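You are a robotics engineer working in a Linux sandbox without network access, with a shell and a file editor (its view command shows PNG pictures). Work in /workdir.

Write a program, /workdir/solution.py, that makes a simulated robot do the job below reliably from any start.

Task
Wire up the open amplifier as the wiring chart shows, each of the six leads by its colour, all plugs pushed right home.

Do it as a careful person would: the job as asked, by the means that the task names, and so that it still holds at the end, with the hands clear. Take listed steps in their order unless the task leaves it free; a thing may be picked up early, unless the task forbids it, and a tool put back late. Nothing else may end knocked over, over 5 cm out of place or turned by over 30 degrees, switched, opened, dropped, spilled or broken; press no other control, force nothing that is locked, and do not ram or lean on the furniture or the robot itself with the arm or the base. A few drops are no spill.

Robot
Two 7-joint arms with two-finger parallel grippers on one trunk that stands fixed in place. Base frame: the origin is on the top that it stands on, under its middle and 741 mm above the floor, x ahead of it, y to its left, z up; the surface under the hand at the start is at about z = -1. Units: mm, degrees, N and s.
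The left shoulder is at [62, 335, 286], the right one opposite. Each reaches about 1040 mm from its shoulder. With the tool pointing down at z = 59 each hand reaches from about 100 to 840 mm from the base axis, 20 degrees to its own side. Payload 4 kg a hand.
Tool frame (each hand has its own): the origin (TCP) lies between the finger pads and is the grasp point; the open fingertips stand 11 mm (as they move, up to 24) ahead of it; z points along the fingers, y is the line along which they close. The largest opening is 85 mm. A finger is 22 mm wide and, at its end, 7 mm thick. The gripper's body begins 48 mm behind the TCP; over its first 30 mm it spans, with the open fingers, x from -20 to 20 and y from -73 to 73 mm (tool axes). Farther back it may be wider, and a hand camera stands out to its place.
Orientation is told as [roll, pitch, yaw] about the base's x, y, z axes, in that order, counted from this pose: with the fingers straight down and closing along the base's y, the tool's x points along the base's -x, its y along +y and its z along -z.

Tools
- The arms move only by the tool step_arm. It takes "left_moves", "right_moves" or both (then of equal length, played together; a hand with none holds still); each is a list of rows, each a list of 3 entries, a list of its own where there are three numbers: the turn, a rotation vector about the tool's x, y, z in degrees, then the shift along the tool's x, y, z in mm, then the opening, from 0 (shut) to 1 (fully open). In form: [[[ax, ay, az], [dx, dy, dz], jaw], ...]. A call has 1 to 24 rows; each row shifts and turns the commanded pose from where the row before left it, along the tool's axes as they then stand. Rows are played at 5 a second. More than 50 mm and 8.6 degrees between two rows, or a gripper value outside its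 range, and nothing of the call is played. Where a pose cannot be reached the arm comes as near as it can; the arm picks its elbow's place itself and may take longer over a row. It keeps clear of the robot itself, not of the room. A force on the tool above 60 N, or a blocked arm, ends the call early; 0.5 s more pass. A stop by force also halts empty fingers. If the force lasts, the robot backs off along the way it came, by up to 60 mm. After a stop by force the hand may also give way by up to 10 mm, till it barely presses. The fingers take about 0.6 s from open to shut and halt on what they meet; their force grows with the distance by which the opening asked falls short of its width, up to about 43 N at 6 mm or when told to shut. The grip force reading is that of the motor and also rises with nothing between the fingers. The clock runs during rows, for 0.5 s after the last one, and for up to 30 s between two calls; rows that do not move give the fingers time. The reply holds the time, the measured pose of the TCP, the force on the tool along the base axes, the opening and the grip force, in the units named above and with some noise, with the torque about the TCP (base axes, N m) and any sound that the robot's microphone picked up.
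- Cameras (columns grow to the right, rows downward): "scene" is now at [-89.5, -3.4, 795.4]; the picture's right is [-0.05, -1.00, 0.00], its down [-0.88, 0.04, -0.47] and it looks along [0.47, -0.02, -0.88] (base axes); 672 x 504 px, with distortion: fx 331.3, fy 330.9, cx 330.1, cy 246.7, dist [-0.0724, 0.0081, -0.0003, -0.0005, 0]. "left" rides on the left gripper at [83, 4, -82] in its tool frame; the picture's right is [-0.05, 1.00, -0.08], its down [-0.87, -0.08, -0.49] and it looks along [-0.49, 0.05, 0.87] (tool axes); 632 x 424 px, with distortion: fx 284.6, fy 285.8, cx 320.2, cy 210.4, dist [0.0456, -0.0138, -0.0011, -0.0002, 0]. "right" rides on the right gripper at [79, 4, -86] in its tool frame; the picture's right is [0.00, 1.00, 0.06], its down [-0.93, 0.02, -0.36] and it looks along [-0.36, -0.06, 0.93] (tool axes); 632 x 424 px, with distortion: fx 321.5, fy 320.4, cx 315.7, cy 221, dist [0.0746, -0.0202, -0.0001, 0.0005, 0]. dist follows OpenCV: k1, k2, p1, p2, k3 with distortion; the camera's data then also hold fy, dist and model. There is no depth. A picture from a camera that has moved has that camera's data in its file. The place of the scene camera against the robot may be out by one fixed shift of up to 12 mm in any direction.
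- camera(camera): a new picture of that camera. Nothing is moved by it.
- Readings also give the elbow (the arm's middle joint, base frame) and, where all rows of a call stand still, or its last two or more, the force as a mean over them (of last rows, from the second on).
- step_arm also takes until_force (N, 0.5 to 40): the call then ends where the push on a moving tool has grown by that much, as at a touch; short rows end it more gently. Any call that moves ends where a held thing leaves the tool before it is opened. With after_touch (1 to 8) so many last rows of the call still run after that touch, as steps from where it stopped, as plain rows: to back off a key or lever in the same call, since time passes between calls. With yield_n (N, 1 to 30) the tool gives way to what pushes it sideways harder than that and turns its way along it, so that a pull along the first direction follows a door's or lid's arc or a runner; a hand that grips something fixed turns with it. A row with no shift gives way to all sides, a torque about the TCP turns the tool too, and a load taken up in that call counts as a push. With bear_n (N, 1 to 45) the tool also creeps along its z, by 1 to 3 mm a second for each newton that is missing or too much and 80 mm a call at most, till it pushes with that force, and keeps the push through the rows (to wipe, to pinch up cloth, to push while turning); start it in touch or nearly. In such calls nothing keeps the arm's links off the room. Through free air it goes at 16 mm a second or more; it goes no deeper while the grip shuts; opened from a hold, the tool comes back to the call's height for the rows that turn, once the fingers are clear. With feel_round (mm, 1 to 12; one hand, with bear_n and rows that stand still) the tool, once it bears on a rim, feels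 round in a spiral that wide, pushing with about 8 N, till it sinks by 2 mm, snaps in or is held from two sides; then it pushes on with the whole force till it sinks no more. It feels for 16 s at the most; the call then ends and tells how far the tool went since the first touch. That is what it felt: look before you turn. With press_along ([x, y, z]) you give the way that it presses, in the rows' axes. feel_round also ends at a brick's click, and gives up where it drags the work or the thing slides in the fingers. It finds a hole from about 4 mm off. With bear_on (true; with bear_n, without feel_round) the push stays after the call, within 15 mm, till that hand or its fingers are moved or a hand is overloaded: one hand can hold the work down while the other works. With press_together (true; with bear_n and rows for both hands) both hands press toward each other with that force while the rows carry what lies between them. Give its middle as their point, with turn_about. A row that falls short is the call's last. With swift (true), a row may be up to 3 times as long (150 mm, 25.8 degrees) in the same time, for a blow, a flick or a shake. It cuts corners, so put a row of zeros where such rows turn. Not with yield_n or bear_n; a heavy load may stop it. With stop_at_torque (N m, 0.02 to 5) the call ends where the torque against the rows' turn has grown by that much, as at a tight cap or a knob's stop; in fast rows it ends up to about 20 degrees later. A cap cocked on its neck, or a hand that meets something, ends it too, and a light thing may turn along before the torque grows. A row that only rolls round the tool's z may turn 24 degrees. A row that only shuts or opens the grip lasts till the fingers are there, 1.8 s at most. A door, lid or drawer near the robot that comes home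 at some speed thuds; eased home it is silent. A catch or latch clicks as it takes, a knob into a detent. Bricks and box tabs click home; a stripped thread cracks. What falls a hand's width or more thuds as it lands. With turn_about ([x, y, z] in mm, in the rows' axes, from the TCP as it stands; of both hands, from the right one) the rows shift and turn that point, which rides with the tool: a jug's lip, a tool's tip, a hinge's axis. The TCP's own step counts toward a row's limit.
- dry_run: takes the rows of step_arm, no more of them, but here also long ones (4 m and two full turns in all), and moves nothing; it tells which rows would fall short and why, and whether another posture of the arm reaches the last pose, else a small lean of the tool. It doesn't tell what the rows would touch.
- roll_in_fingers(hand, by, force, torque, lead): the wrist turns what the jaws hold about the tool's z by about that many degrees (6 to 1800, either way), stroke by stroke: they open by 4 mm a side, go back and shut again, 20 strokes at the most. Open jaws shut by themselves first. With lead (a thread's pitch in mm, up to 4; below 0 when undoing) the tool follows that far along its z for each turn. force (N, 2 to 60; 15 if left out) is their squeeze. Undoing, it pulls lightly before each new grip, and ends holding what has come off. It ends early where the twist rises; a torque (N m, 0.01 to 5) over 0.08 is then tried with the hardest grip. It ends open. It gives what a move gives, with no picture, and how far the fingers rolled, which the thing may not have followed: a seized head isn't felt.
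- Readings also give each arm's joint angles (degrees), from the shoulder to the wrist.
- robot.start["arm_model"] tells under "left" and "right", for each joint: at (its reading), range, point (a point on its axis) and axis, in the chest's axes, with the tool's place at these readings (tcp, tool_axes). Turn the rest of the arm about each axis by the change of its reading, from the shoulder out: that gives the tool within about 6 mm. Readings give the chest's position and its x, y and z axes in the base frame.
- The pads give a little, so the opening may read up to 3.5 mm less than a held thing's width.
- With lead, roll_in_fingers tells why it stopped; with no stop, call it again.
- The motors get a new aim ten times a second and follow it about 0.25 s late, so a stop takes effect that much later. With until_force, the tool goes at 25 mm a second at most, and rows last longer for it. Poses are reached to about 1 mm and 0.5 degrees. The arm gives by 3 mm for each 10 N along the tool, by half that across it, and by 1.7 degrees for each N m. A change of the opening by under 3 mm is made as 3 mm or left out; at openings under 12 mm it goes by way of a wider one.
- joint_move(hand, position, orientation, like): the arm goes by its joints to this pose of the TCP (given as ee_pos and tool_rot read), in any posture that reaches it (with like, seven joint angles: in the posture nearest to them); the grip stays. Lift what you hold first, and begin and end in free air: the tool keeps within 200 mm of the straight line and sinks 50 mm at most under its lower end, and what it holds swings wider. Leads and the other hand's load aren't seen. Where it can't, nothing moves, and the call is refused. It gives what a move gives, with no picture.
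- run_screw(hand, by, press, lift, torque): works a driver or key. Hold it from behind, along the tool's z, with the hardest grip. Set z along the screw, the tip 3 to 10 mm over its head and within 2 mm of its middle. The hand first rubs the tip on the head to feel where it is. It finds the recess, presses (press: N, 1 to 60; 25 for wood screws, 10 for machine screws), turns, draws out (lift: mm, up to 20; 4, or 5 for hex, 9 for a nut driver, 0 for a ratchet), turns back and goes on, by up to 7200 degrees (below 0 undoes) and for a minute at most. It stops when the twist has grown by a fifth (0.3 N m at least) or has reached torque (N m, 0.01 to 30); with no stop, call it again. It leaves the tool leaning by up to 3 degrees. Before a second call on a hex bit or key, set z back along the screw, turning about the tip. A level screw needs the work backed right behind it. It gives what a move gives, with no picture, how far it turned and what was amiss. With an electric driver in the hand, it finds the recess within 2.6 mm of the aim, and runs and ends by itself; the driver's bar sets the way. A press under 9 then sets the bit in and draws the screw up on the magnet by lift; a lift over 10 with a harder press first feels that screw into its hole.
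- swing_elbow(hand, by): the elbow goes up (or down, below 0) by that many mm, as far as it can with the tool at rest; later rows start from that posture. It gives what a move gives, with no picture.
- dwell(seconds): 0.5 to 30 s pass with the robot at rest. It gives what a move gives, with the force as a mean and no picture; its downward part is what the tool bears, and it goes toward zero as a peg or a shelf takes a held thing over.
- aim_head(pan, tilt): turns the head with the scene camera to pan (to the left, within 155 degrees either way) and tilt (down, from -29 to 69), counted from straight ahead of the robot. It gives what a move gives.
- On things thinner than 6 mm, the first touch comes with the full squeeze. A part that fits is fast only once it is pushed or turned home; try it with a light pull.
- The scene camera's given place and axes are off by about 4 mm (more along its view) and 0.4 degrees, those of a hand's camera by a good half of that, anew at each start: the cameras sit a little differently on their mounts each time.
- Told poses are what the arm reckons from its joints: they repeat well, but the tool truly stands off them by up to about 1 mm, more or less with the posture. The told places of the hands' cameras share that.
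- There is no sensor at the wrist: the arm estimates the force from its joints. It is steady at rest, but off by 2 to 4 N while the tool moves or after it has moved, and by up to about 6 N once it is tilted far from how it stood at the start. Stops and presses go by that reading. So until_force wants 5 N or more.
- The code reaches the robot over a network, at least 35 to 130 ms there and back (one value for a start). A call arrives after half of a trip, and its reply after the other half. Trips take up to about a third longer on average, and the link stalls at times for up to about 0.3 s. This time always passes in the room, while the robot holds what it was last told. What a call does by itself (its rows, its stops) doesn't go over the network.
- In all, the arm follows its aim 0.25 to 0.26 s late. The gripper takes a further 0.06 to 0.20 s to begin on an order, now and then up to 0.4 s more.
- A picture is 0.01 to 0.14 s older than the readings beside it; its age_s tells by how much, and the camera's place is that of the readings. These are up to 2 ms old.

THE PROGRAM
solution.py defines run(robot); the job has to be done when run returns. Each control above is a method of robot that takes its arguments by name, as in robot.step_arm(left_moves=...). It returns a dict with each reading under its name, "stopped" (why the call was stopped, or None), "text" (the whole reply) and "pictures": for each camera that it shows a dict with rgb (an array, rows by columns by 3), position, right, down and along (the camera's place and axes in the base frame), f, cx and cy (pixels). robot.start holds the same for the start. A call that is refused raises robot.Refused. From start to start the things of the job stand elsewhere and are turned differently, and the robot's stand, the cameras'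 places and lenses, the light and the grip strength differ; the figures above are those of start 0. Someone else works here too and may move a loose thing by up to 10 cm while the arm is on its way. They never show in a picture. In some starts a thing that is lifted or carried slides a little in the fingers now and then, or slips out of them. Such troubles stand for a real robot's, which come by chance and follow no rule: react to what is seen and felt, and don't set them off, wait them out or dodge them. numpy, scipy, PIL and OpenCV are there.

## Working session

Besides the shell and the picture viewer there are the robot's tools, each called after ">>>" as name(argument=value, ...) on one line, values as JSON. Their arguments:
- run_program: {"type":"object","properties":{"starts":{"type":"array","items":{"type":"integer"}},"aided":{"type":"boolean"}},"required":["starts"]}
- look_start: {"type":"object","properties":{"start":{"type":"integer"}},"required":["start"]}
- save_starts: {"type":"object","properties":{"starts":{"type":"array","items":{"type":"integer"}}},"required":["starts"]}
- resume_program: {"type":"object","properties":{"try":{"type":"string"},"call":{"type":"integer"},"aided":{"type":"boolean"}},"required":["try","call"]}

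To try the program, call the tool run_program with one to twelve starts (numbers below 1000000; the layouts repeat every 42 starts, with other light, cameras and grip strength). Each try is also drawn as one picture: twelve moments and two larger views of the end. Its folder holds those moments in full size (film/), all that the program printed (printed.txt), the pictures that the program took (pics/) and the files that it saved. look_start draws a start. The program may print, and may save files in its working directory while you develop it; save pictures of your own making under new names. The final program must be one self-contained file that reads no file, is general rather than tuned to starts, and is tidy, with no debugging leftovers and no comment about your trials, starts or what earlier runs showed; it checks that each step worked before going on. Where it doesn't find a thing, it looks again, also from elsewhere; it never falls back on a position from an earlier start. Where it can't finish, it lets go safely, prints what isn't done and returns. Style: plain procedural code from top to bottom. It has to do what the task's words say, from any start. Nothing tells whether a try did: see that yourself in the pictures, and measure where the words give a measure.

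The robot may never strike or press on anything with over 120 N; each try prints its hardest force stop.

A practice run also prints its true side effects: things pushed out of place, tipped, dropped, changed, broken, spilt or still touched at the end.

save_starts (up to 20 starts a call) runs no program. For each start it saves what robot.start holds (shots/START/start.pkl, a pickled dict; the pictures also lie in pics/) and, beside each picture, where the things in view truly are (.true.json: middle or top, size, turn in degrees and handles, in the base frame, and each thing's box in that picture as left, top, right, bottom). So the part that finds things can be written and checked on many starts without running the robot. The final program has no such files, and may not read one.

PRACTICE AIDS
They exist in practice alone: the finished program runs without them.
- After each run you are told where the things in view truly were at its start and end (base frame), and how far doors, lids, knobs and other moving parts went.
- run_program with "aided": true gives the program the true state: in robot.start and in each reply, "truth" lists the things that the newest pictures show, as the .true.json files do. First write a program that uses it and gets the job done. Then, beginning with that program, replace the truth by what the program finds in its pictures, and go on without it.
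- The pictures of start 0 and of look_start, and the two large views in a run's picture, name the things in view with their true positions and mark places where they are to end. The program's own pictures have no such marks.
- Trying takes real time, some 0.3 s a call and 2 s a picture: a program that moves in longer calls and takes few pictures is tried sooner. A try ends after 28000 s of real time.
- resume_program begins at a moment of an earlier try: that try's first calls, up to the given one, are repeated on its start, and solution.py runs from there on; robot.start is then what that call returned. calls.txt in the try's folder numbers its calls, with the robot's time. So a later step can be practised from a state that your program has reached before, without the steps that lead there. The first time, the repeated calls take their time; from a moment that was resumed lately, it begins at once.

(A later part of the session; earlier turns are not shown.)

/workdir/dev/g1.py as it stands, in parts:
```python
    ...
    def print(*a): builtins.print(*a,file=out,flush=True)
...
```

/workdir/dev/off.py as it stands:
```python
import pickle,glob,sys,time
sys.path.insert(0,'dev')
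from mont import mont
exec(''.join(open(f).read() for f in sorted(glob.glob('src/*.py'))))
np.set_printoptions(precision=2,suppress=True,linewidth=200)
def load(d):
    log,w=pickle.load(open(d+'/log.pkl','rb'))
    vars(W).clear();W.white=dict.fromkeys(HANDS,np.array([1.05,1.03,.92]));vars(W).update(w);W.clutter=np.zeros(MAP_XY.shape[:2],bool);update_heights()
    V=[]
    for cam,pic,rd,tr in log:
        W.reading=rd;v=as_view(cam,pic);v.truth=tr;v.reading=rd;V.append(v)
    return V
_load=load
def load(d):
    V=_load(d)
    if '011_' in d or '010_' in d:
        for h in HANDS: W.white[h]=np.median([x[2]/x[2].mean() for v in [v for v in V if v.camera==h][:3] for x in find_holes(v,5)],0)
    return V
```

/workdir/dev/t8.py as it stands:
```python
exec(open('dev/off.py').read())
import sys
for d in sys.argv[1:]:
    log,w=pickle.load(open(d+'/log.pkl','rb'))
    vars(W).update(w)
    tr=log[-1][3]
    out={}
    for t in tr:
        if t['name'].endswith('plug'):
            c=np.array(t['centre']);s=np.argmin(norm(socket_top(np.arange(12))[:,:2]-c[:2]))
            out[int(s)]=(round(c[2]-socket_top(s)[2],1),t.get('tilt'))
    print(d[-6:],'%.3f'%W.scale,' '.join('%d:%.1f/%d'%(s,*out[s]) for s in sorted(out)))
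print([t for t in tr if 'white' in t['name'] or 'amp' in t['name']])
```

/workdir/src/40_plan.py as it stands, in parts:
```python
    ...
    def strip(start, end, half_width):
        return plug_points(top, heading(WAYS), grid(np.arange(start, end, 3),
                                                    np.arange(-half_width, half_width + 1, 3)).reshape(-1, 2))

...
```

>>> run_program(starts=[54,55,56,57,58,59,60,61,89,90,92,95], aided=true)

```text
start 54: the program ran to its end; ended at 2917 s after 1485 calls; force stops 0; side effects: none; picture: runs/026_start54/film.png
truly, at the start (base frame, mm): red lead middle [142.0, 28.0, 1.0]; red plug middle [101.0, 91.0, 5.0], turned 91.0 degrees; red plug middle [143.0, 112.0, 5.0], turned 17.0 degrees; white lead middle [351.0, 537.0, 1.0]; white plug middle [306.0, 476.0, 5.0], turned -20.0 degrees; white plug middle [362.0, 455.0, 5.0], turned -161.0 degrees; green lead middle [363.0, -66.0, 1.0]; green plug middle [311.0, -24.0, 5.0], turned -154.0 degrees; green plug middle [322.0, 18.0, 5.0], turned 105.0 degrees; blue lead middle [409.0, 593.0, 1.0]; blue plug middle [388.0, 531.0, 5.0], turned 145.0 degrees; blue plug middle [399.0, 508.0, 5.0], turned 163.0 degrees; purple lead middle [432.0, -53.0, 1.0]; purple plug middle [388.0, 36.0, 5.0], turned -169.0 degrees; purple plug middle [480.0, -2.0, 5.0], turned -161.0 degrees; open amplifier middle [328.0, 245.0, 31.0], turned -81.0 degrees
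truly, at the end (base frame, mm): yellow lead middle [385.0, 324.0, 111.0]; yellow plug middle [348.0, 341.0, 58.0], turned -158.0 degrees; yellow plug middle [358.0, 277.0, 58.0], turned -67.0 degrees; red lead middle [323.0, 232.0, 88.0]; red plug middle [366.0, 224.0, 58.0], turned 25.0 degrees; red plug middle [311.0, 192.0, 58.0], turned 116.0 degrees; white lead middle [217.0, 425.0, 53.0]; white plug middle [201.0, 539.0, 5.0], turned -179.0 degrees; white plug middle [248.0, 364.0, 55.0], turned 93.0 degrees; green lead middle [280.0, 200.0, 76.0]; green plug middle [263.0, 184.0, 55.0], turned 51.0 degrees; green plug middle [267.0, 246.0, 55.0], turned 138.0 degrees; blue lead middle [324.0, 152.0, 128.0]; blue plug middle [377.0, 162.0, 58.0], turned -1.0 degrees; blue plug middle [283.0, 141.0, 58.0], turned 113.0 degrees; purple lead middle [329.0, 108.0, 128.0]
Not done: the white lead is not plugged into TONE IN.

start 55: the program ran to its end; ended at 2228 s after 1079 calls; force stops 0; side effects: none; picture: runs/026_start55/film.png
truly, at the start (base frame, mm): yellow lead middle [155.0, 140.0, -4.0]; yellow plug middle [127.0, 68.0, 0.0], turned 154.0 degrees; yellow plug middle [147.0, 71.0, 0.0], turned -12.0 degrees; red lead middle [108.0, -227.0, -4.0]; red plug middle [59.0, -152.0, 0.0], turned 75.0 degrees; red plug middle [161.0, -164.0, 0.0], turned -11.0 degrees; white lead middle [378.0, 319.0, -4.0]; white plug middle [332.0, 256.0, 0.0], turned -180.0 degrees; white plug middle [408.0, 236.0, 0.0], turned -178.0 degrees; green lead middle [262.0, -309.0, -4.0]; green plug middle [288.0, -254.0, 0.0], turned 118.0 degrees; green plug middle [321.0, -243.0, 0.0], turned -27.0 degrees; blue lead middle [507.0, 291.0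, -4.0]; blue plug middle [462.0, 238.0, 0.0], turned -45.0 degrees; blue plug middle [476.0, 221.0, 0.0], turned -22.0 degrees; purple lead middle [447.0, -290.0, -4.0]
truly, at the end (base frame, mm): yellow lead middle [380.0, 37.0, 72.0]; yellow plug middle [351.0, 48.0, 45.0], turned 172.0 degrees; red lead middle [299.0, -35.0, 68.0]; red plug middle [346.0, -54.0, 45.0], turned 120.0 degrees; red plug middle [293.0, -72.0, 45.0], turned 130.0 degrees; white lead middle [296.0, 60.0, 64.0]; white plug middle [267.0, 25.0, 43.0], turned 180.0 degrees; white plug middle [270.0, 84.0, 43.0], turned -136.0 degrees; green lead middle [254.0, -38.0, 57.0]; green plug middle [252.0, -70.0, 43.0], turned 107.0 degrees; green plug middle [265.0, -18.0, 43.0], turned 1.0 degrees; blue lead middle [302.0, -132.0, 55.0]; blue plug middle [344.0, -109.0, 45.0], turned -22.0 degrees; blue plug middle [262.0, -110.0, 45.0], turned -135.0 degrees; purple lead middle [299.0, -118.0, 101.0]; purple plug middle [342.0, -149.0, 45.0], turned 126.0 degrees

start 56: the program ran to its end; ended at 2477 s after 1405 calls; force stops 0; side effects: none; picture: runs/026_start56/film.png
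truly, at the start (base frame, mm): yellow lead middle [241.0, 293.0, 1.0]; yellow plug middle [176.0, 245.0, 5.0], turned -23.0 degrees; yellow plug middle [254.0, 203.0, 5.0], turned 173.0 degrees; red lead middle [140.0, -144.0, 1.0]; red plug middle [71.0, -139.0, 5.0], turned -101.0 degrees; red plug middle [94.0, -68.0, 5.0], turned 18.0 degrees; white lead middle [403.0, 301.0, 2.0]; white plug middle [334.0, 268.0, 5.0], turned 136.0 degrees; white plug middle [358.0, 226.0, 5.0], turned 135.0 degrees; green lead middle [275.0, -348.0, 1.0]; green plug middle [239.0, -280.0, 5.0], turned -174.0 degrees; green plug middle [305.0, -259.0, 5.0], turned -6.0 degrees; blue lead middle [424.0, 287.0, 3.0]; blue plug middle [420.0, 203.0, 5.0], turned 7.0 degrees; blue plug middle [455.0, 221.0, 5.0], turned 7.0 degrees; purple lead middle [380.0, -375.0, 1.0]
truly, at the end (base frame, mm): yellow lead middle [342.0, 55.0, 96.0]; yellow plug middle [372.0, 7.0, 58.0], turned -116.0 degrees; yellow plug middle [373.0, 72.0, 58.0], turned -126.0 degrees; red lead middle [342.0, -46.0, 65.0]; red plug middle [311.0, -68.0, 58.0], turned 70.0 degrees; red plug middle [371.0, -47.0, 58.0], turned 79.0 degrees; white lead middle [270.0, 70.0, 83.0]; white plug middle [279.0, 111.0, 55.0], turned -35.0 degrees; white plug middle [278.0, 42.0, 56.0], turned 173.0 degrees; green lead middle [289.0, -51.0, 124.0]; green plug middle [277.0, -7.0, 55.0], turned -85.0 degrees; green plug middle [263.0, -67.0, 55.0], turned 147.0 degrees; blue lead middle [303.0, -134.0, 99.0]; blue plug middle [370.0, -109.0, 58.0], turned 20.0 degrees; blue plug middle [275.0, -113.0, 58.0], turned -9.0 degrees; purple lead middle [323.0, -182.0, 73.0]

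start 57: the program ran to its end; ended at 2239 s after 1073 calls; force stops 0; side effects: none; picture: runs/026_start57/film.png
truly, at the start (base frame, mm): yellow lead middle [45.0, 167.0, 2.0]; yellow plug middle [59.0, 82.0, 5.0], turned 45.0 degrees; yellow plug middle [59.0, 117.0, 5.0], turned -21.0 degrees; red lead middle [224.0, -287.0, 3.0]; red plug middle [173.0, -227.0, 5.0], turned 26.0 degrees; red plug middle [209.0, -211.0, 5.0], turned 26.0 degrees; white lead middle [247.0, 316.0, 2.0]; white plug middle [219.0, 251.0, 5.0], turned -149.0 degrees; white plug middle [301.0, 237.0, 5.0], turned 33.0 degrees; green lead middle [279.0, -288.0, 4.0]; green plug middle [268.0, -236.0, 5.0], turned -154.0 degrees; green plug middle [262.0, -203.0, 5.0], turned -153.0 degrees; blue lead middle [344.0, 328.0, 2.0]; blue plug middle [358.0, 250.0, 5.0], turned 42.0 degrees; blue plug middle [380.0, 266.0, 5.0], turned 175.0 degrees; purple lead middle [400.0, -299.0, 2.0]
truly, at the end (base frame, mm): yellow lead middle [281.0, 107.0, 89.0]; yellow plug middle [290.0, 54.0, 56.0], turned -101.0 degrees; yellow plug middle [284.0, 115.0, 56.0], turned -126.0 degrees; red lead middle [265.0, 1.0, 116.0]; red plug middle [240.0, -25.0, 56.0], turned 157.0 degrees; red plug middle [296.0, 2.0, 56.0], turned -94.0 degrees; white lead middle [160.0, 118.0, 112.0]; white plug middle [197.0, 76.0, 54.0], turned -13.0 degrees; white plug middle [190.0, 142.0, 53.0], turned -4.0 degrees; green lead middle [226.0, 12.0, 107.0]; green plug middle [202.0, 29.0, 53.0], turned 169.0 degrees; green plug middle [195.0, -29.0, 53.0], turned 57.0 degrees; blue lead middle [237.0, -47.0, 90.0]; blue plug middle [212.0, -72.0, 56.0], turned 161.0 degrees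; blue plug middle [301.0, -57.0, 56.0], turned -11.0 degrees; purple lead middle [251.0, -79.0, 107.0]

start 58: the program ran to its end; ended at 3017 s after 1615 calls; force stops 0; side effects: none; picture: runs/026_start58/film.png
truly, at the start (base frame, mm): yellow lead middle [176.0, 276.0, -1.0]; yellow plug middle [153.0, 199.0, 3.0], turned 9.0 degrees; yellow plug middle [250.0, 217.0, 3.0], turned -142.0 degrees; red lead middle [192.0, -292.0, 6.0]; red plug middle [212.0, -213.0, 3.0], turned -176.0 degrees; red plug middle [198.0, -234.0, 3.0], turned -174.0 degrees; white lead middle [285.0, 262.0, -1.0]; white plug middle [308.0, 213.0, 3.0], turned -131.0 degrees; white plug middle [348.0, 191.0, 3.0], turned -150.0 degrees; green lead middle [322.0, -348.0, -1.0]; green plug middle [318.0, -245.0, 3.0], turned 173.0 degrees; green plug middle [388.0, -318.0, 3.0], turned -28.0 degrees; blue lead middle [481.0, 379.0, -1.0]; blue plug middle [435.0, 311.0, 3.0], turned 164.0 degrees; blue plug middle [506.0, 304.0, 3.0], turned -29.0 degrees; purple lead middle [470.0, -284.0, -1.0]
truly, at the end (base frame, mm): yellow lead middle [427.0, 123.0, 55.0]; yellow plug middle [374.0, 87.0, 52.0], turned 73.0 degrees; yellow plug middle [415.0, 208.0, 5.0], turned -147.0 degrees; red lead middle [321.0, -14.0, 96.0]; red plug middle [322.0, -47.0, 52.0], turned 159.0 degrees; red plug middle [377.0, -24.0, 53.0], turned -170.0 degrees; white lead middle [299.0, 90.0, 114.0]; white plug middle [284.0, 119.0, 50.0], turned 142.0 degrees; white plug middle [286.0, 55.0, 50.0], turned 14.0 degrees; green lead middle [260.0, -13.0, 64.0]; green plug middle [278.0, -48.0, 50.0], turned -37.0 degrees; blue lead middle [322.0, -56.0, 101.0];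 blue plug middle [291.0, -90.0, 53.0], turned -124.0 degrees; purple lead middle [331.0, -94.0, 89.0]; purple plug middle [382.0, -126.0, 52.0], turned 129.0 degrees; purple plug middle [293.0, -133.0, 52.0], turned -8.0 degrees
Not done: the yellow lead is not plugged into SUPPLY AC.

start 59: the program ran to its end; ended at 2453 s after 1288 calls; force stops 0; side effects: none; picture: runs/026_start59/film.png
truly, at the start (base frame, mm): yellow lead middle [266.0, 265.0, -2.0]; yellow plug middle [200.0, 220.0, 2.0], turned -40.0 degrees; yellow plug middle [290.0, 173.0, 2.0], turned -179.0 degrees; red lead middle [96.0, -143.0, -2.0]; red plug middle [116.0, -82.0, 2.0], turned -50.0 degrees; red plug middle [145.0, -78.0, 2.0], turned -2.0 degrees; white lead middle [381.0, 236.0, -2.0]; white plug middle [369.0, 163.0, 2.0], turned -12.0 degrees; white plug middle [387.0, 158.0, 2.0], turned 164.0 degrees; green lead middle [318.0, -316.0, -2.0]; green plug middle [328.0, -238.0, 2.0], turned 126.0 degrees; green plug middle [393.0, -267.0, 2.0], turned -38.0 degrees; blue lead middle [455.0, 273.0, -2.0]; blue plug middle [462.0, 180.0, 2.0], turned 16.0 degrees; blue plug middle [474.0, 224.0, 2.0], turned -5.0 degrees; purple lead middle [456.0, -402.0, -2.0]
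truly, at the end (base frame, mm): yellow lead middle [380.0, 7.0, 123.0]; yellow plug middle [369.0, 33.0, 51.0], turned -133.0 degrees; yellow plug middle [364.0, -27.0, 51.0], turned 158.0 degrees; red lead middle [344.0, -108.0, 112.0]; red plug middle [303.0, -94.0, 51.0], turned 117.0 degrees; red plug middle [360.0, -78.0, 51.0], turned 0.0 degrees; white lead middle [306.0, 48.0, 73.0]; white plug middle [278.0, 11.0, 49.0], turned -138.0 degrees; white plug middle [283.0, 75.0, 49.0], turned -53.0 degrees; green lead middle [290.0, -94.0, 89.0]; green plug middle [258.0, -91.0, 49.0], turned 24.0 degrees; green plug middle [274.0, -36.0, 49.0], turned -84.0 degrees; blue lead middle [296.0, -106.0, 92.0]; blue plug middle [267.0, -134.0, 51.0], turned -18.0 degrees; purple lead middle [302.0, -195.0, 60.0]; purple plug middle [263.0, -177.0, 51.0], turned 43.0 degrees

start 60: the program ran to its end; ended at 1600 s after 836 calls; force stops 1, the hardest at 60 N; side effects: none; picture: runs/026_start60/film.png
truly, at the start (base frame, mm): yellow lead middle [320.0, 283.0, -6.0]; yellow plug middle [284.0, 206.0, -3.0], turned 1.0 degrees; yellow plug middle [382.0, 221.0, -3.0], turned -146.0 degrees; red lead middle [226.0, -261.0, -6.0]; red plug middle [182.0, -221.0, -3.0], turned -10.0 degrees; red plug middle [240.0, -166.0, -3.0], turned 13.0 degrees; white lead middle [458.0, 333.0, -6.0]; white plug middle [398.0, 297.0, -3.0], turned 168.0 degrees; white plug middle [453.0, 239.0, -3.0], turned 152.0 degrees; green lead middle [288.0, -208.0, -6.0]; green plug middle [349.0, -140.0, -3.0], turned 122.0 degrees; green plug middle [325.0, -178.0, -3.0], turned 163.0 degrees; blue lead middle [526.0, 356.0, -6.0]; blue plug middle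 [512.0, 286.0, -3.0], turned 168.0 degrees; blue plug middle [580.0, 285.0, -3.0], turned -158.0 degrees; purple lead middle [453.0, -314.0, -6.0]
truly, at the end (base frame, mm): yellow lead middle [382.0, 102.0, 72.0]; yellow plug middle [384.0, 51.0, 43.0], turned -112.0 degrees; yellow plug middle [400.0, 105.0, 43.0], turned -140.0 degrees; red lead middle [327.0, 14.0, 61.0]; red plug middle [371.0, 6.0, 43.0], turned -75.0 degrees; red plug middle [315.0, 2.0, 43.0], turned 74.0 degrees; white lead middle [307.0, 138.0, 62.0]; white plug middle [313.0, 102.0, 41.0], turned 125.0 degrees; white plug middle [330.0, 160.0, 41.0], turned 59.0 degrees; green lead middle [306.0, 37.0, 111.0]; green plug middle [275.0, 14.0, 41.0], turned 72.0 degrees; green plug middle [301.0, 61.0, 41.0], turned -84.0 degrees; blue lead middle [297.0, -11.0, 81.0]; blue plug middle [356.0, -46.0, 43.0], turned -124.0 degrees; blue plug middle [275.0, -27.0, 43.0], turned -44.0 degrees; purple lead middle [296.0, -91.0, 52.0]

start 61: the program ran to its end; ended at 2701 s after 1514 calls; force stops 0; side effects: none; picture: runs/026_start61/film.png
truly, at the start (base frame, mm): yellow lead middle [42.0, 189.0, 2.0]; yellow plug middle [68.0, 127.0, 6.0], turned -136.0 degrees; yellow plug middle [101.0, 130.0, 6.0], turned 46.0 degrees; red lead middle [227.0, -252.0, 2.0]; red plug middle [209.0, -166.0, 6.0], turned 12.0 degrees; red plug middle [272.0, -193.0, 6.0], turned 1.0 degrees; white lead middle [361.0, 352.0, 4.0]; white plug middle [329.0, 278.0, 6.0], turned -7.0 degrees; white plug middle [368.0, 273.0, 6.0], turned -8.0 degrees; green lead middle [400.0, -216.0, 2.0]; green plug middle [313.0, -196.0, 6.0], turned -113.0 degrees; green plug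 middle [363.0, -151.0, 6.0], turned -111.0 degrees; blue lead middle [417.0, 353.0, 3.0]; blue plug middle [439.0, 278.0, 6.0], turned 29.0 degrees; blue plug middle [473.0, 298.0, 6.0], turned 33.0 degrees; purple lead middle [515.0, -260.0, 2.0]
truly, at the end (base frame, mm): yellow lead middle [369.0, 156.0, 81.0]; yellow plug middle [352.0, 215.0, 56.0], turned -114.0 degrees; yellow plug middle [354.0, 153.0, 56.0], turned -176.0 degrees; red lead middle [294.0, 103.0, 91.0]; red plug middle [299.0, 79.0, 56.0], turned 126.0 degrees; red plug middle [355.0, 102.0, 56.0], turned 110.0 degrees; white lead middle [263.0, 192.0, 79.0]; white plug middle [260.0, 248.0, 54.0], turned 24.0 degrees; white plug middle [263.0, 182.0, 54.0], turned -72.0 degrees; green lead middle [270.0, 82.0, 91.0]; green plug middle [254.0, 77.0, 54.0], turned -79.0 degrees; green plug middle [264.0, 135.0, 54.0], turned 148.0 degrees; blue lead middle [301.0, 63.0, 98.0]; blue plug middle [357.0, 43.0, 56.0], turned -43.0 degrees; blue plug middle [267.0, 35.0, 56.0], turned -10.0 degrees; purple lead middle [319.0, 4.0, 124.0]

start 89: the program ran to its end; ended at 1545 s after 845 calls; force stops 0; side effects: none; picture: runs/026_start89/film.png
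truly, at the start (base frame, mm): yellow lead middle [142.0, 204.0, 1.0]; yellow plug middle [176.0, 114.0, 5.0], turned 30.0 degrees; yellow plug middle [204.0, 182.0, 5.0], turned -135.0 degrees; red lead middle [122.0, -188.0, 1.0]; red plug middle [168.0, -111.0, 5.0], turned 130.0 degrees; red plug middle [201.0, -184.0, 5.0], turned -50.0 degrees; white lead middle [308.0, 319.0, 1.0]; white plug middle [296.0, 240.0, 5.0], turned -148.0 degrees; white plug middle [353.0, 254.0, 4.0], turned 29.0 degrees; green lead middle [371.0, -295.0, 2.0]; green plug middle [328.0, -223.0, 4.0], turned 17.0 degrees; green plug middle [369.0, -217.0, 4.0], turned 20.0 degrees; blue lead middle [537.0, 348.0, 1.0]; blue plug middle [461.0, 303.0, 5.0], turned -38.0 degrees; blue plug middle [543.0, 262.0, 5.0], turned 159.0 degrees; purple lead middle [427.0, -284.0, 2.0]
truly, at the end (base frame, mm): yellow lead middle [423.0, 104.0, 101.0]; yellow plug middle [406.0, 50.0, 56.0], turned 89.0 degrees; yellow plug middle [409.0, 113.0, 56.0], turned -176.0 degrees; red lead middle [349.0, 16.0, 96.0]; red plug middle [403.0, -2.0, 56.0], turned 145.0 degrees; red plug middle [343.0, -22.0, 56.0], turned 125.0 degrees; white lead middle [326.0, 104.0, 64.0]; white plug middle [315.0, 88.0, 54.0], turned 108.0 degrees; white plug middle [319.0, 155.0, 54.0], turned -161.0 degrees; green lead middle [342.0, -2.0, 94.0]; green plug middle [296.0, -19.0, 54.0], turned 28.0 degrees; green plug middle [312.0, 40.0, 54.0], turned -58.0 degrees; blue lead middle [338.0, -34.0, 99.0]; blue plug middle [399.0, -64.0, 56.0], turned -137.0 degrees; blue plug middle [307.0, -64.0, 56.0], turned -24.0 degrees; purple lead middle [349.0, -127.0, 67.0]

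start 90: the program ran to its end; ended at 2809 s after 1495 calls; force stops 0; side effects: none; picture: runs/026_start90/film.png
truly, at the start (base frame, mm): yellow lead middle [180.0, 288.0, -7.0]; yellow plug middle [125.0, 229.0, -3.0], turned -25.0 degrees; yellow plug middle [197.0, 214.0, -3.0], turned -162.0 degrees; red lead middle [82.0, -178.0, -6.0]; red plug middle [101.0, -125.0, -3.0], turned -51.0 degrees; red plug middle [126.0, -105.0, -3.0], turned 153.0 degrees; white lead middle [285.0, 315.0, -7.0]; white plug middle [288.0, 239.0, -3.0], turned 144.0 degrees; white plug middle [326.0, 248.0, -3.0], turned 177.0 degrees; green lead middle [456.0, -250.0, -5.0]; green plug middle [390.0, -187.0, -3.0], turned 49.0 degrees; green plug middle [415.0, -257.0, -3.0], turned 41.0 degrees; blue lead middle [455.0, 303.0, -6.0]; blue plug middle [436.0, 221.0, -3.0], turned -23.0 degrees; blue plug middle [423.0, 261.0, -3.0], turned 176.0 degrees; purple lead middle [506.0, -208.0, -5.0]
truly, at the end (base frame, mm): yellow lead middle [362.0, 74.0, 54.0]; yellow plug middle [359.0, 124.0, 43.0], turned 42.0 degrees; yellow plug middle [365.0, 69.0, 43.0], turned 166.0 degrees; red lead middle [366.0, -2.0, 67.0]; red plug middle [321.0, -3.0, 43.0], turned -136.0 degrees; red plug middle [371.0, 22.0, 43.0], turned -37.0 degrees; white lead middle [240.0, 123.0, 69.0]; white plug middle [274.0, 148.0, 40.0], turned 15.0 degrees; green lead middle [295.0, 8.0, 91.0]; green plug middle [280.0, -7.0, 40.0], turned -66.0 degrees; green plug middle [286.0, 46.0, 40.0], turned 73.0 degrees; blue lead middle [340.0, -67.0, 63.0]; blue plug middle [377.0, -31.0, 42.0], turned -47.0 degrees; blue plug middle [296.0, -45.0, 42.0], turned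 -155.0 degrees; purple lead middle [342.0, -48.0, 89.0]; purple plug middle [301.0, -84.0, 43.0], turned 105.0 degrees

start 92: the program ran to its end; ended at 1862 s after 1115 calls; force stops 0; side effects: none; picture: runs/026_start92/film.png
truly, at the start (base frame, mm): yellow lead middle [78.0, 662.0, 0.0]; yellow plug middle [58.0, 590.0, 4.0], turned 15.0 degrees; yellow plug middle [132.0, 589.0, 4.0], turned -147.0 degrees; red lead middle [165.0, 137.0, 0.0]; red plug middle [124.0, 215.0, 4.0], turned -175.0 degrees; red plug middle [229.0, 204.0, 4.0], turned -29.0 degrees; white lead middle [346.0, 768.0, 0.0]; white plug middle [299.0, 720.0, 4.0], turned -24.0 degrees; white plug middle [322.0, 679.0, 4.0], turned 156.0 degrees; green lead middle [349.0, 102.0, 1.0]; green plug middle [283.0, 154.0, 4.0], turned 55.0 degrees; green plug middle [322.0, 176.0, 4.0], turned 23.0 degrees; blue lead middle [453.0, 781.0, 0.0]; blue plug middle [416.0, 750.0, 4.0], turned -173.0 degrees; blue plug middle [444.0, 681.0, 4.0], turned 152.0 degrees; purple lead middle [390.0, 110.0, 2.0]
truly, at the end (base frame, mm): yellow lead middle [367.0, 514.0, 80.0]; yellow plug middle [338.0, 534.0, 57.0], turned 135.0 degrees; yellow plug middle [342.0, 469.0, 57.0], turned 0.0 degrees; red lead middle [287.0, 426.0, 106.0]; red plug middle [345.0, 416.0, 57.0], turned 144.0 degrees; red plug middle [286.0, 389.0, 57.0], turned 134.0 degrees; white lead middle [228.0, 520.0, 72.0]; white plug middle [245.0, 497.0, 54.0], turned 140.0 degrees; green lead middle [239.0, 389.0, 79.0]; green plug middle [239.0, 386.0, 54.0], turned 131.0 degrees; green plug middle [248.0, 447.0, 55.0], turned -45.0 degrees; blue lead middle [300.0, 328.0, 86.0];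 blue plug middle [255.0, 342.0, 57.0], turned -96.0 degrees; blue plug middle [349.0, 353.0, 57.0], turned 31.0 degrees; purple lead middle [291.0, 292.0, 74.0]; purple plug middle [352.0, 307.0, 57.0], turned -30.0 degrees

start 95: the program ran to its end; ended at 1565 s after 831 calls; force stops 0; side effects: none; picture: runs/026_start95/film.png
truly, at the start (base frame, mm): yellow lead middle [354.0, 396.0, -7.0]; yellow plug middle [303.0, 339.0, -4.0], turned -39.0 degrees; yellow plug middle [364.0, 318.0, -4.0], turned -172.0 degrees; red lead middle [229.0, -214.0, -7.0]; red plug middle [185.0, -126.0, -4.0], turned -174.0 degrees; red plug middle [301.0, -167.0, -4.0], turned -11.0 degrees; white lead middle [405.0, 376.0, -7.0]; white plug middle [390.0, 293.0, -4.0], turned 6.0 degrees; white plug middle [438.0, 309.0, -4.0], turned -158.0 degrees; green lead middle [357.0, -242.0, -7.0]; green plug middle [358.0, -163.0, -4.0], turned 150.0 degrees; green plug middle [397.0, -173.0, -4.0], turned -5.0 degrees; blue lead middle [515.0, 335.0, -7.0]; blue plug middle [571.0, 268.0, -4.0], turned 76.0 degrees; blue plug middle [564.0, 313.0, -4.0], turned 13.0 degrees; purple lead middle [383.0, -302.0, -6.0]
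truly, at the end (base frame, mm): yellow lead middle [412.0, 130.0, 112.0]; yellow plug middle [400.0, 156.0, 42.0], turned -148.0 degrees; yellow plug middle [395.0, 100.0, 42.0], turned -155.0 degrees; red lead middle [363.0, 17.0, 78.0]; red plug middle [389.0, 53.0, 42.0], turned -66.0 degrees; red plug middle [335.0, 39.0, 42.0], turned 77.0 degrees; white lead middle [315.0, 151.0, 52.0]; white plug middle [321.0, 197.0, 40.0], turned 78.0 degrees; white plug middle [315.0, 138.0, 40.0], turned -132.0 degrees; green lead middle [298.0, 85.0, 51.0]; green plug middle [311.0, 95.0, 40.0], turned 19.0 degrees; green plug middle [294.0, 43.0, 40.0], turned 84.0 degrees; blue lead middle [324.0, 27.0, 87.0]; blue plug middle [384.0, -1.0, 42.0], turned -142.0 degrees; blue plug middle [301.0, 3.0, 42.0], turned -36.0 degrees; purple lead middle [337.0, -65.0, 64.0]
```

```bash
cd /workdir; cat > dev/brief.py <<'E'
import sys,re
for d in sys.argv[1:]:
    o=[];c=None
    for l in open(d+'/log.txt'):
        t=l.split()[0] if l.strip() else ''
        if m:=re.search(r'find (\w+) (\w+)',l):
            if m[1]!=c: c=m[1];o.append('|'+c[0].upper()+t)
            if m[2]!='pick': o.append(m[2])
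        elif 'take_up FAILED' in l: o.append('tx')
        elif m:=re.search(r'PUSH (\d+) (\w+) \w+ probes (\d+) shoulder (\d)',l): o.append(m[1]+('s' if m[4]=='1' else '')+('p'+m[3] if m[3]!='1' else '')+('' if m[2]=='True' else 'X'))
        elif 'route None' in l: o.append('noroute')
        elif 'SNAG' in l: o.append('SNAG:'+re.findall(r"'(\w+)'",l)[-1][:4])
        elif 'held thing left' in l: o.append('slip')
        elif 'thud' in l: o.append('thud')
        elif m:=re.search(r'INSPECT #\d+ (\{.*\}|set\(\)) \[ *([-\d.]+) +([-\d.]+)',l):
            if m[1]!='set()' or abs(float(m[2]))+abs(float(m[3]))>6: o.append('INSP%s%d,%d'%(m[1].replace('set()',''),float(m[2]),float(m[3])))
        elif 'travel failed' in l and o[-1]!='TF': o.append('TF')
        elif 'END' in l: o.append('END'+t)
    print(d.split('start')[1]+':',*o)
E
python dev/brief.py runs/026*; python dev/t8.py runs/026* | head -12 | sed 's/\/[0-3] / /g'
```

```text
54: |Y90 8s 7s |R341 4s 9sX 9s |G748 2s 3 |B985 10 5 |W1181 0s pull 0s move move noroute 1p0X move move move move |P1810 11s 6s |W1999 move tx move noroute move tx move noroute move noroute move noroute noroute move move noroute move noroute move move noroute move END2917
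55: |Y143 move tx move 7 8 |R429 move 4s 9s |G694 tx tx tx tx move tx tx move tx tx move tx move tx |B1143 move 10p3 5 TF |W1410 0 1 |P1590 11 6s |G1785 drag 2sp3X 2s move 3 END2228
56: |Y108 7 8sp2 |R308 4 9 |G482 2s 3sX 3s |B803 5 10sX move move move move move move move move |W1404 0sX 0s move move move 1s |P1898 11 6 |B2075 move move move move tx move move move 10s END2477
57: |Y112 move 7 8 |R388 4 pull 4 9 |G691 move 3s 2s |B963 5s move tx pull 10s TF tx 5 |W1446 move 1s TF tx TF noroute SNAG:deli move move 0 |P1948 11sp2 move thud move 6 END2239
58: |Y106 move 7sp2 pull 7sX 7 move move move move move move |R742 move tx move tx move move tx move move move move tx move 4 |G1266 2 move 3 |B1491 10 5sp4 |W1699 move 1s 0s |P1982 11 6sp2 |Y2182 move move move move move move move move move move |R2551 9s |Y2643 move move move move move move move move move tx move END3017
59: |Y112 7 tx move move move move move move move move |R550 move 4s 9p11X move 9s |G1023 move 2 3 |B1264 5 10 |W1464 move 1s 0 |P1711 11 6s |Y1915 move move move move move move move move move move move 8s END2453
60: |Y86 move 7s pull 7sp2 move tx move tx move 8 |R533 move 4s 9 |G791 3 2 |B988 5s 10 |W1216 0 1s |P1411 11 6s END1600
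61: |Y109 move tx move 7sp2 move tx move tx move tx move tx move tx pull 7 8 |R687 move 4 9 |G912 3 move 2s |B1159 5 10sX move 10s |W1570 move tx move drag move 0s SNAG:deli move 1s |P2036 slip 11sX thud 11sp2X 6sp2 11p11X move 11s SNAG:with SNAG:with SNAG:with SNAG:with SNAG:with thud END2701
89: |Y108 move 7 8sX 8s |R471 move 4s 9 |G693 2 3 |B866 5s 10s |W1105 move 0s 1 |P1328 move 11 6 END1545
90: |Y112 move move tx tx move tx drag move tx drag move tx move tx move tx |R500 4 9sX 9sX pull 4s pull 4 move pull 4 9sX pull 4sp3 9s |G1435 2 pull 3 move 2s |B1772 5s 10s |W1996 0 noroute 1s |P2212 tx 11 move move 6s |Y2561 move 7 move 8 END2809
92: |Y92 8 tx 7 |R280 4s move 9s |G575 slip 2s 3s |B833 5 slip 10sp2X move 10sp2 |W1251 1s 0s |P1451 6sp2X 6p2 move 11sp2 END1862
95: |Y93 7 8sp3 |R301 4s 9s |G516 move 3 2 |B765 5sp3 10 |W986 0s 1 |P1176 6p11X move 11s 6p3 END1564
tart54 1.081 0:8.0 2:8.0 3:8.0 4:11.0 5:11.0 6:11.0 7:11.0 9:11.0 10:11.0/1
tart55 0.942 0:7.4 1:7.4 2:7.4 3:7.4 4:9.4 5:9.4 7:9.4 8:9.4 9:9.4 10:9.4/0
tart56 1.071 0:9.4 1:10.4 2:9.4 3:9.4 4:12.4 5:12.4 7:12.4 8:12.4 9:12.4 10:12.4/1
tart57 1.025 0:9.3 1:10.3 2:9.3 3:9.3 4:12.3 5:12.3 7:12.3 8:12.3 9:12.3 10:12.3/0
tart58 1.007 0:8.3 1:8.3 2:8.3 3:8.3 4:10.3 5:11.3 7:-38.7/90 9:11.3 10:10.3/1
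tart59 1.011 0:8.0 1:8.0 2:8.0 3:8.0 4:10.0 5:10.0 7:10.0 8:10.0 9:10.0 10:10.0/0
tart60 0.943 0:8.1 1:8.1 2:8.1 3:8.1 4:10.1 5:10.1 7:10.1 8:10.1 9:10.1 10:10.1/0
tart61 1.023 0:9.2 1:9.2 2:11.2 7:11.2 8:11.2/0
tart89 1.055 0:9.5 1:9.5 2:9.5 3:9.5 4:11.5 5:11.5 7:11.5 8:11.5 9:11.5 10:11.5/0
tart90 0.931 0:8.3 1:9.3 2:8.3 3:8.3 4:11.3 5:10.3 7:11.3 8:11.3 9:11.3 10:10.3/0
tart92 1.077 0:7.7 1:7.7 2:8.7 3:7.7 4:10.7 5:10.7 7:10.7 8:10.7 9:10.7 10:10.7/1
tart95 0.944 0:8.3 1:8.3 2:8.3 3:8.3 4:10.3 5:10.3 7:10.3 8:10.3 9:10.3 10:10.3/0
```

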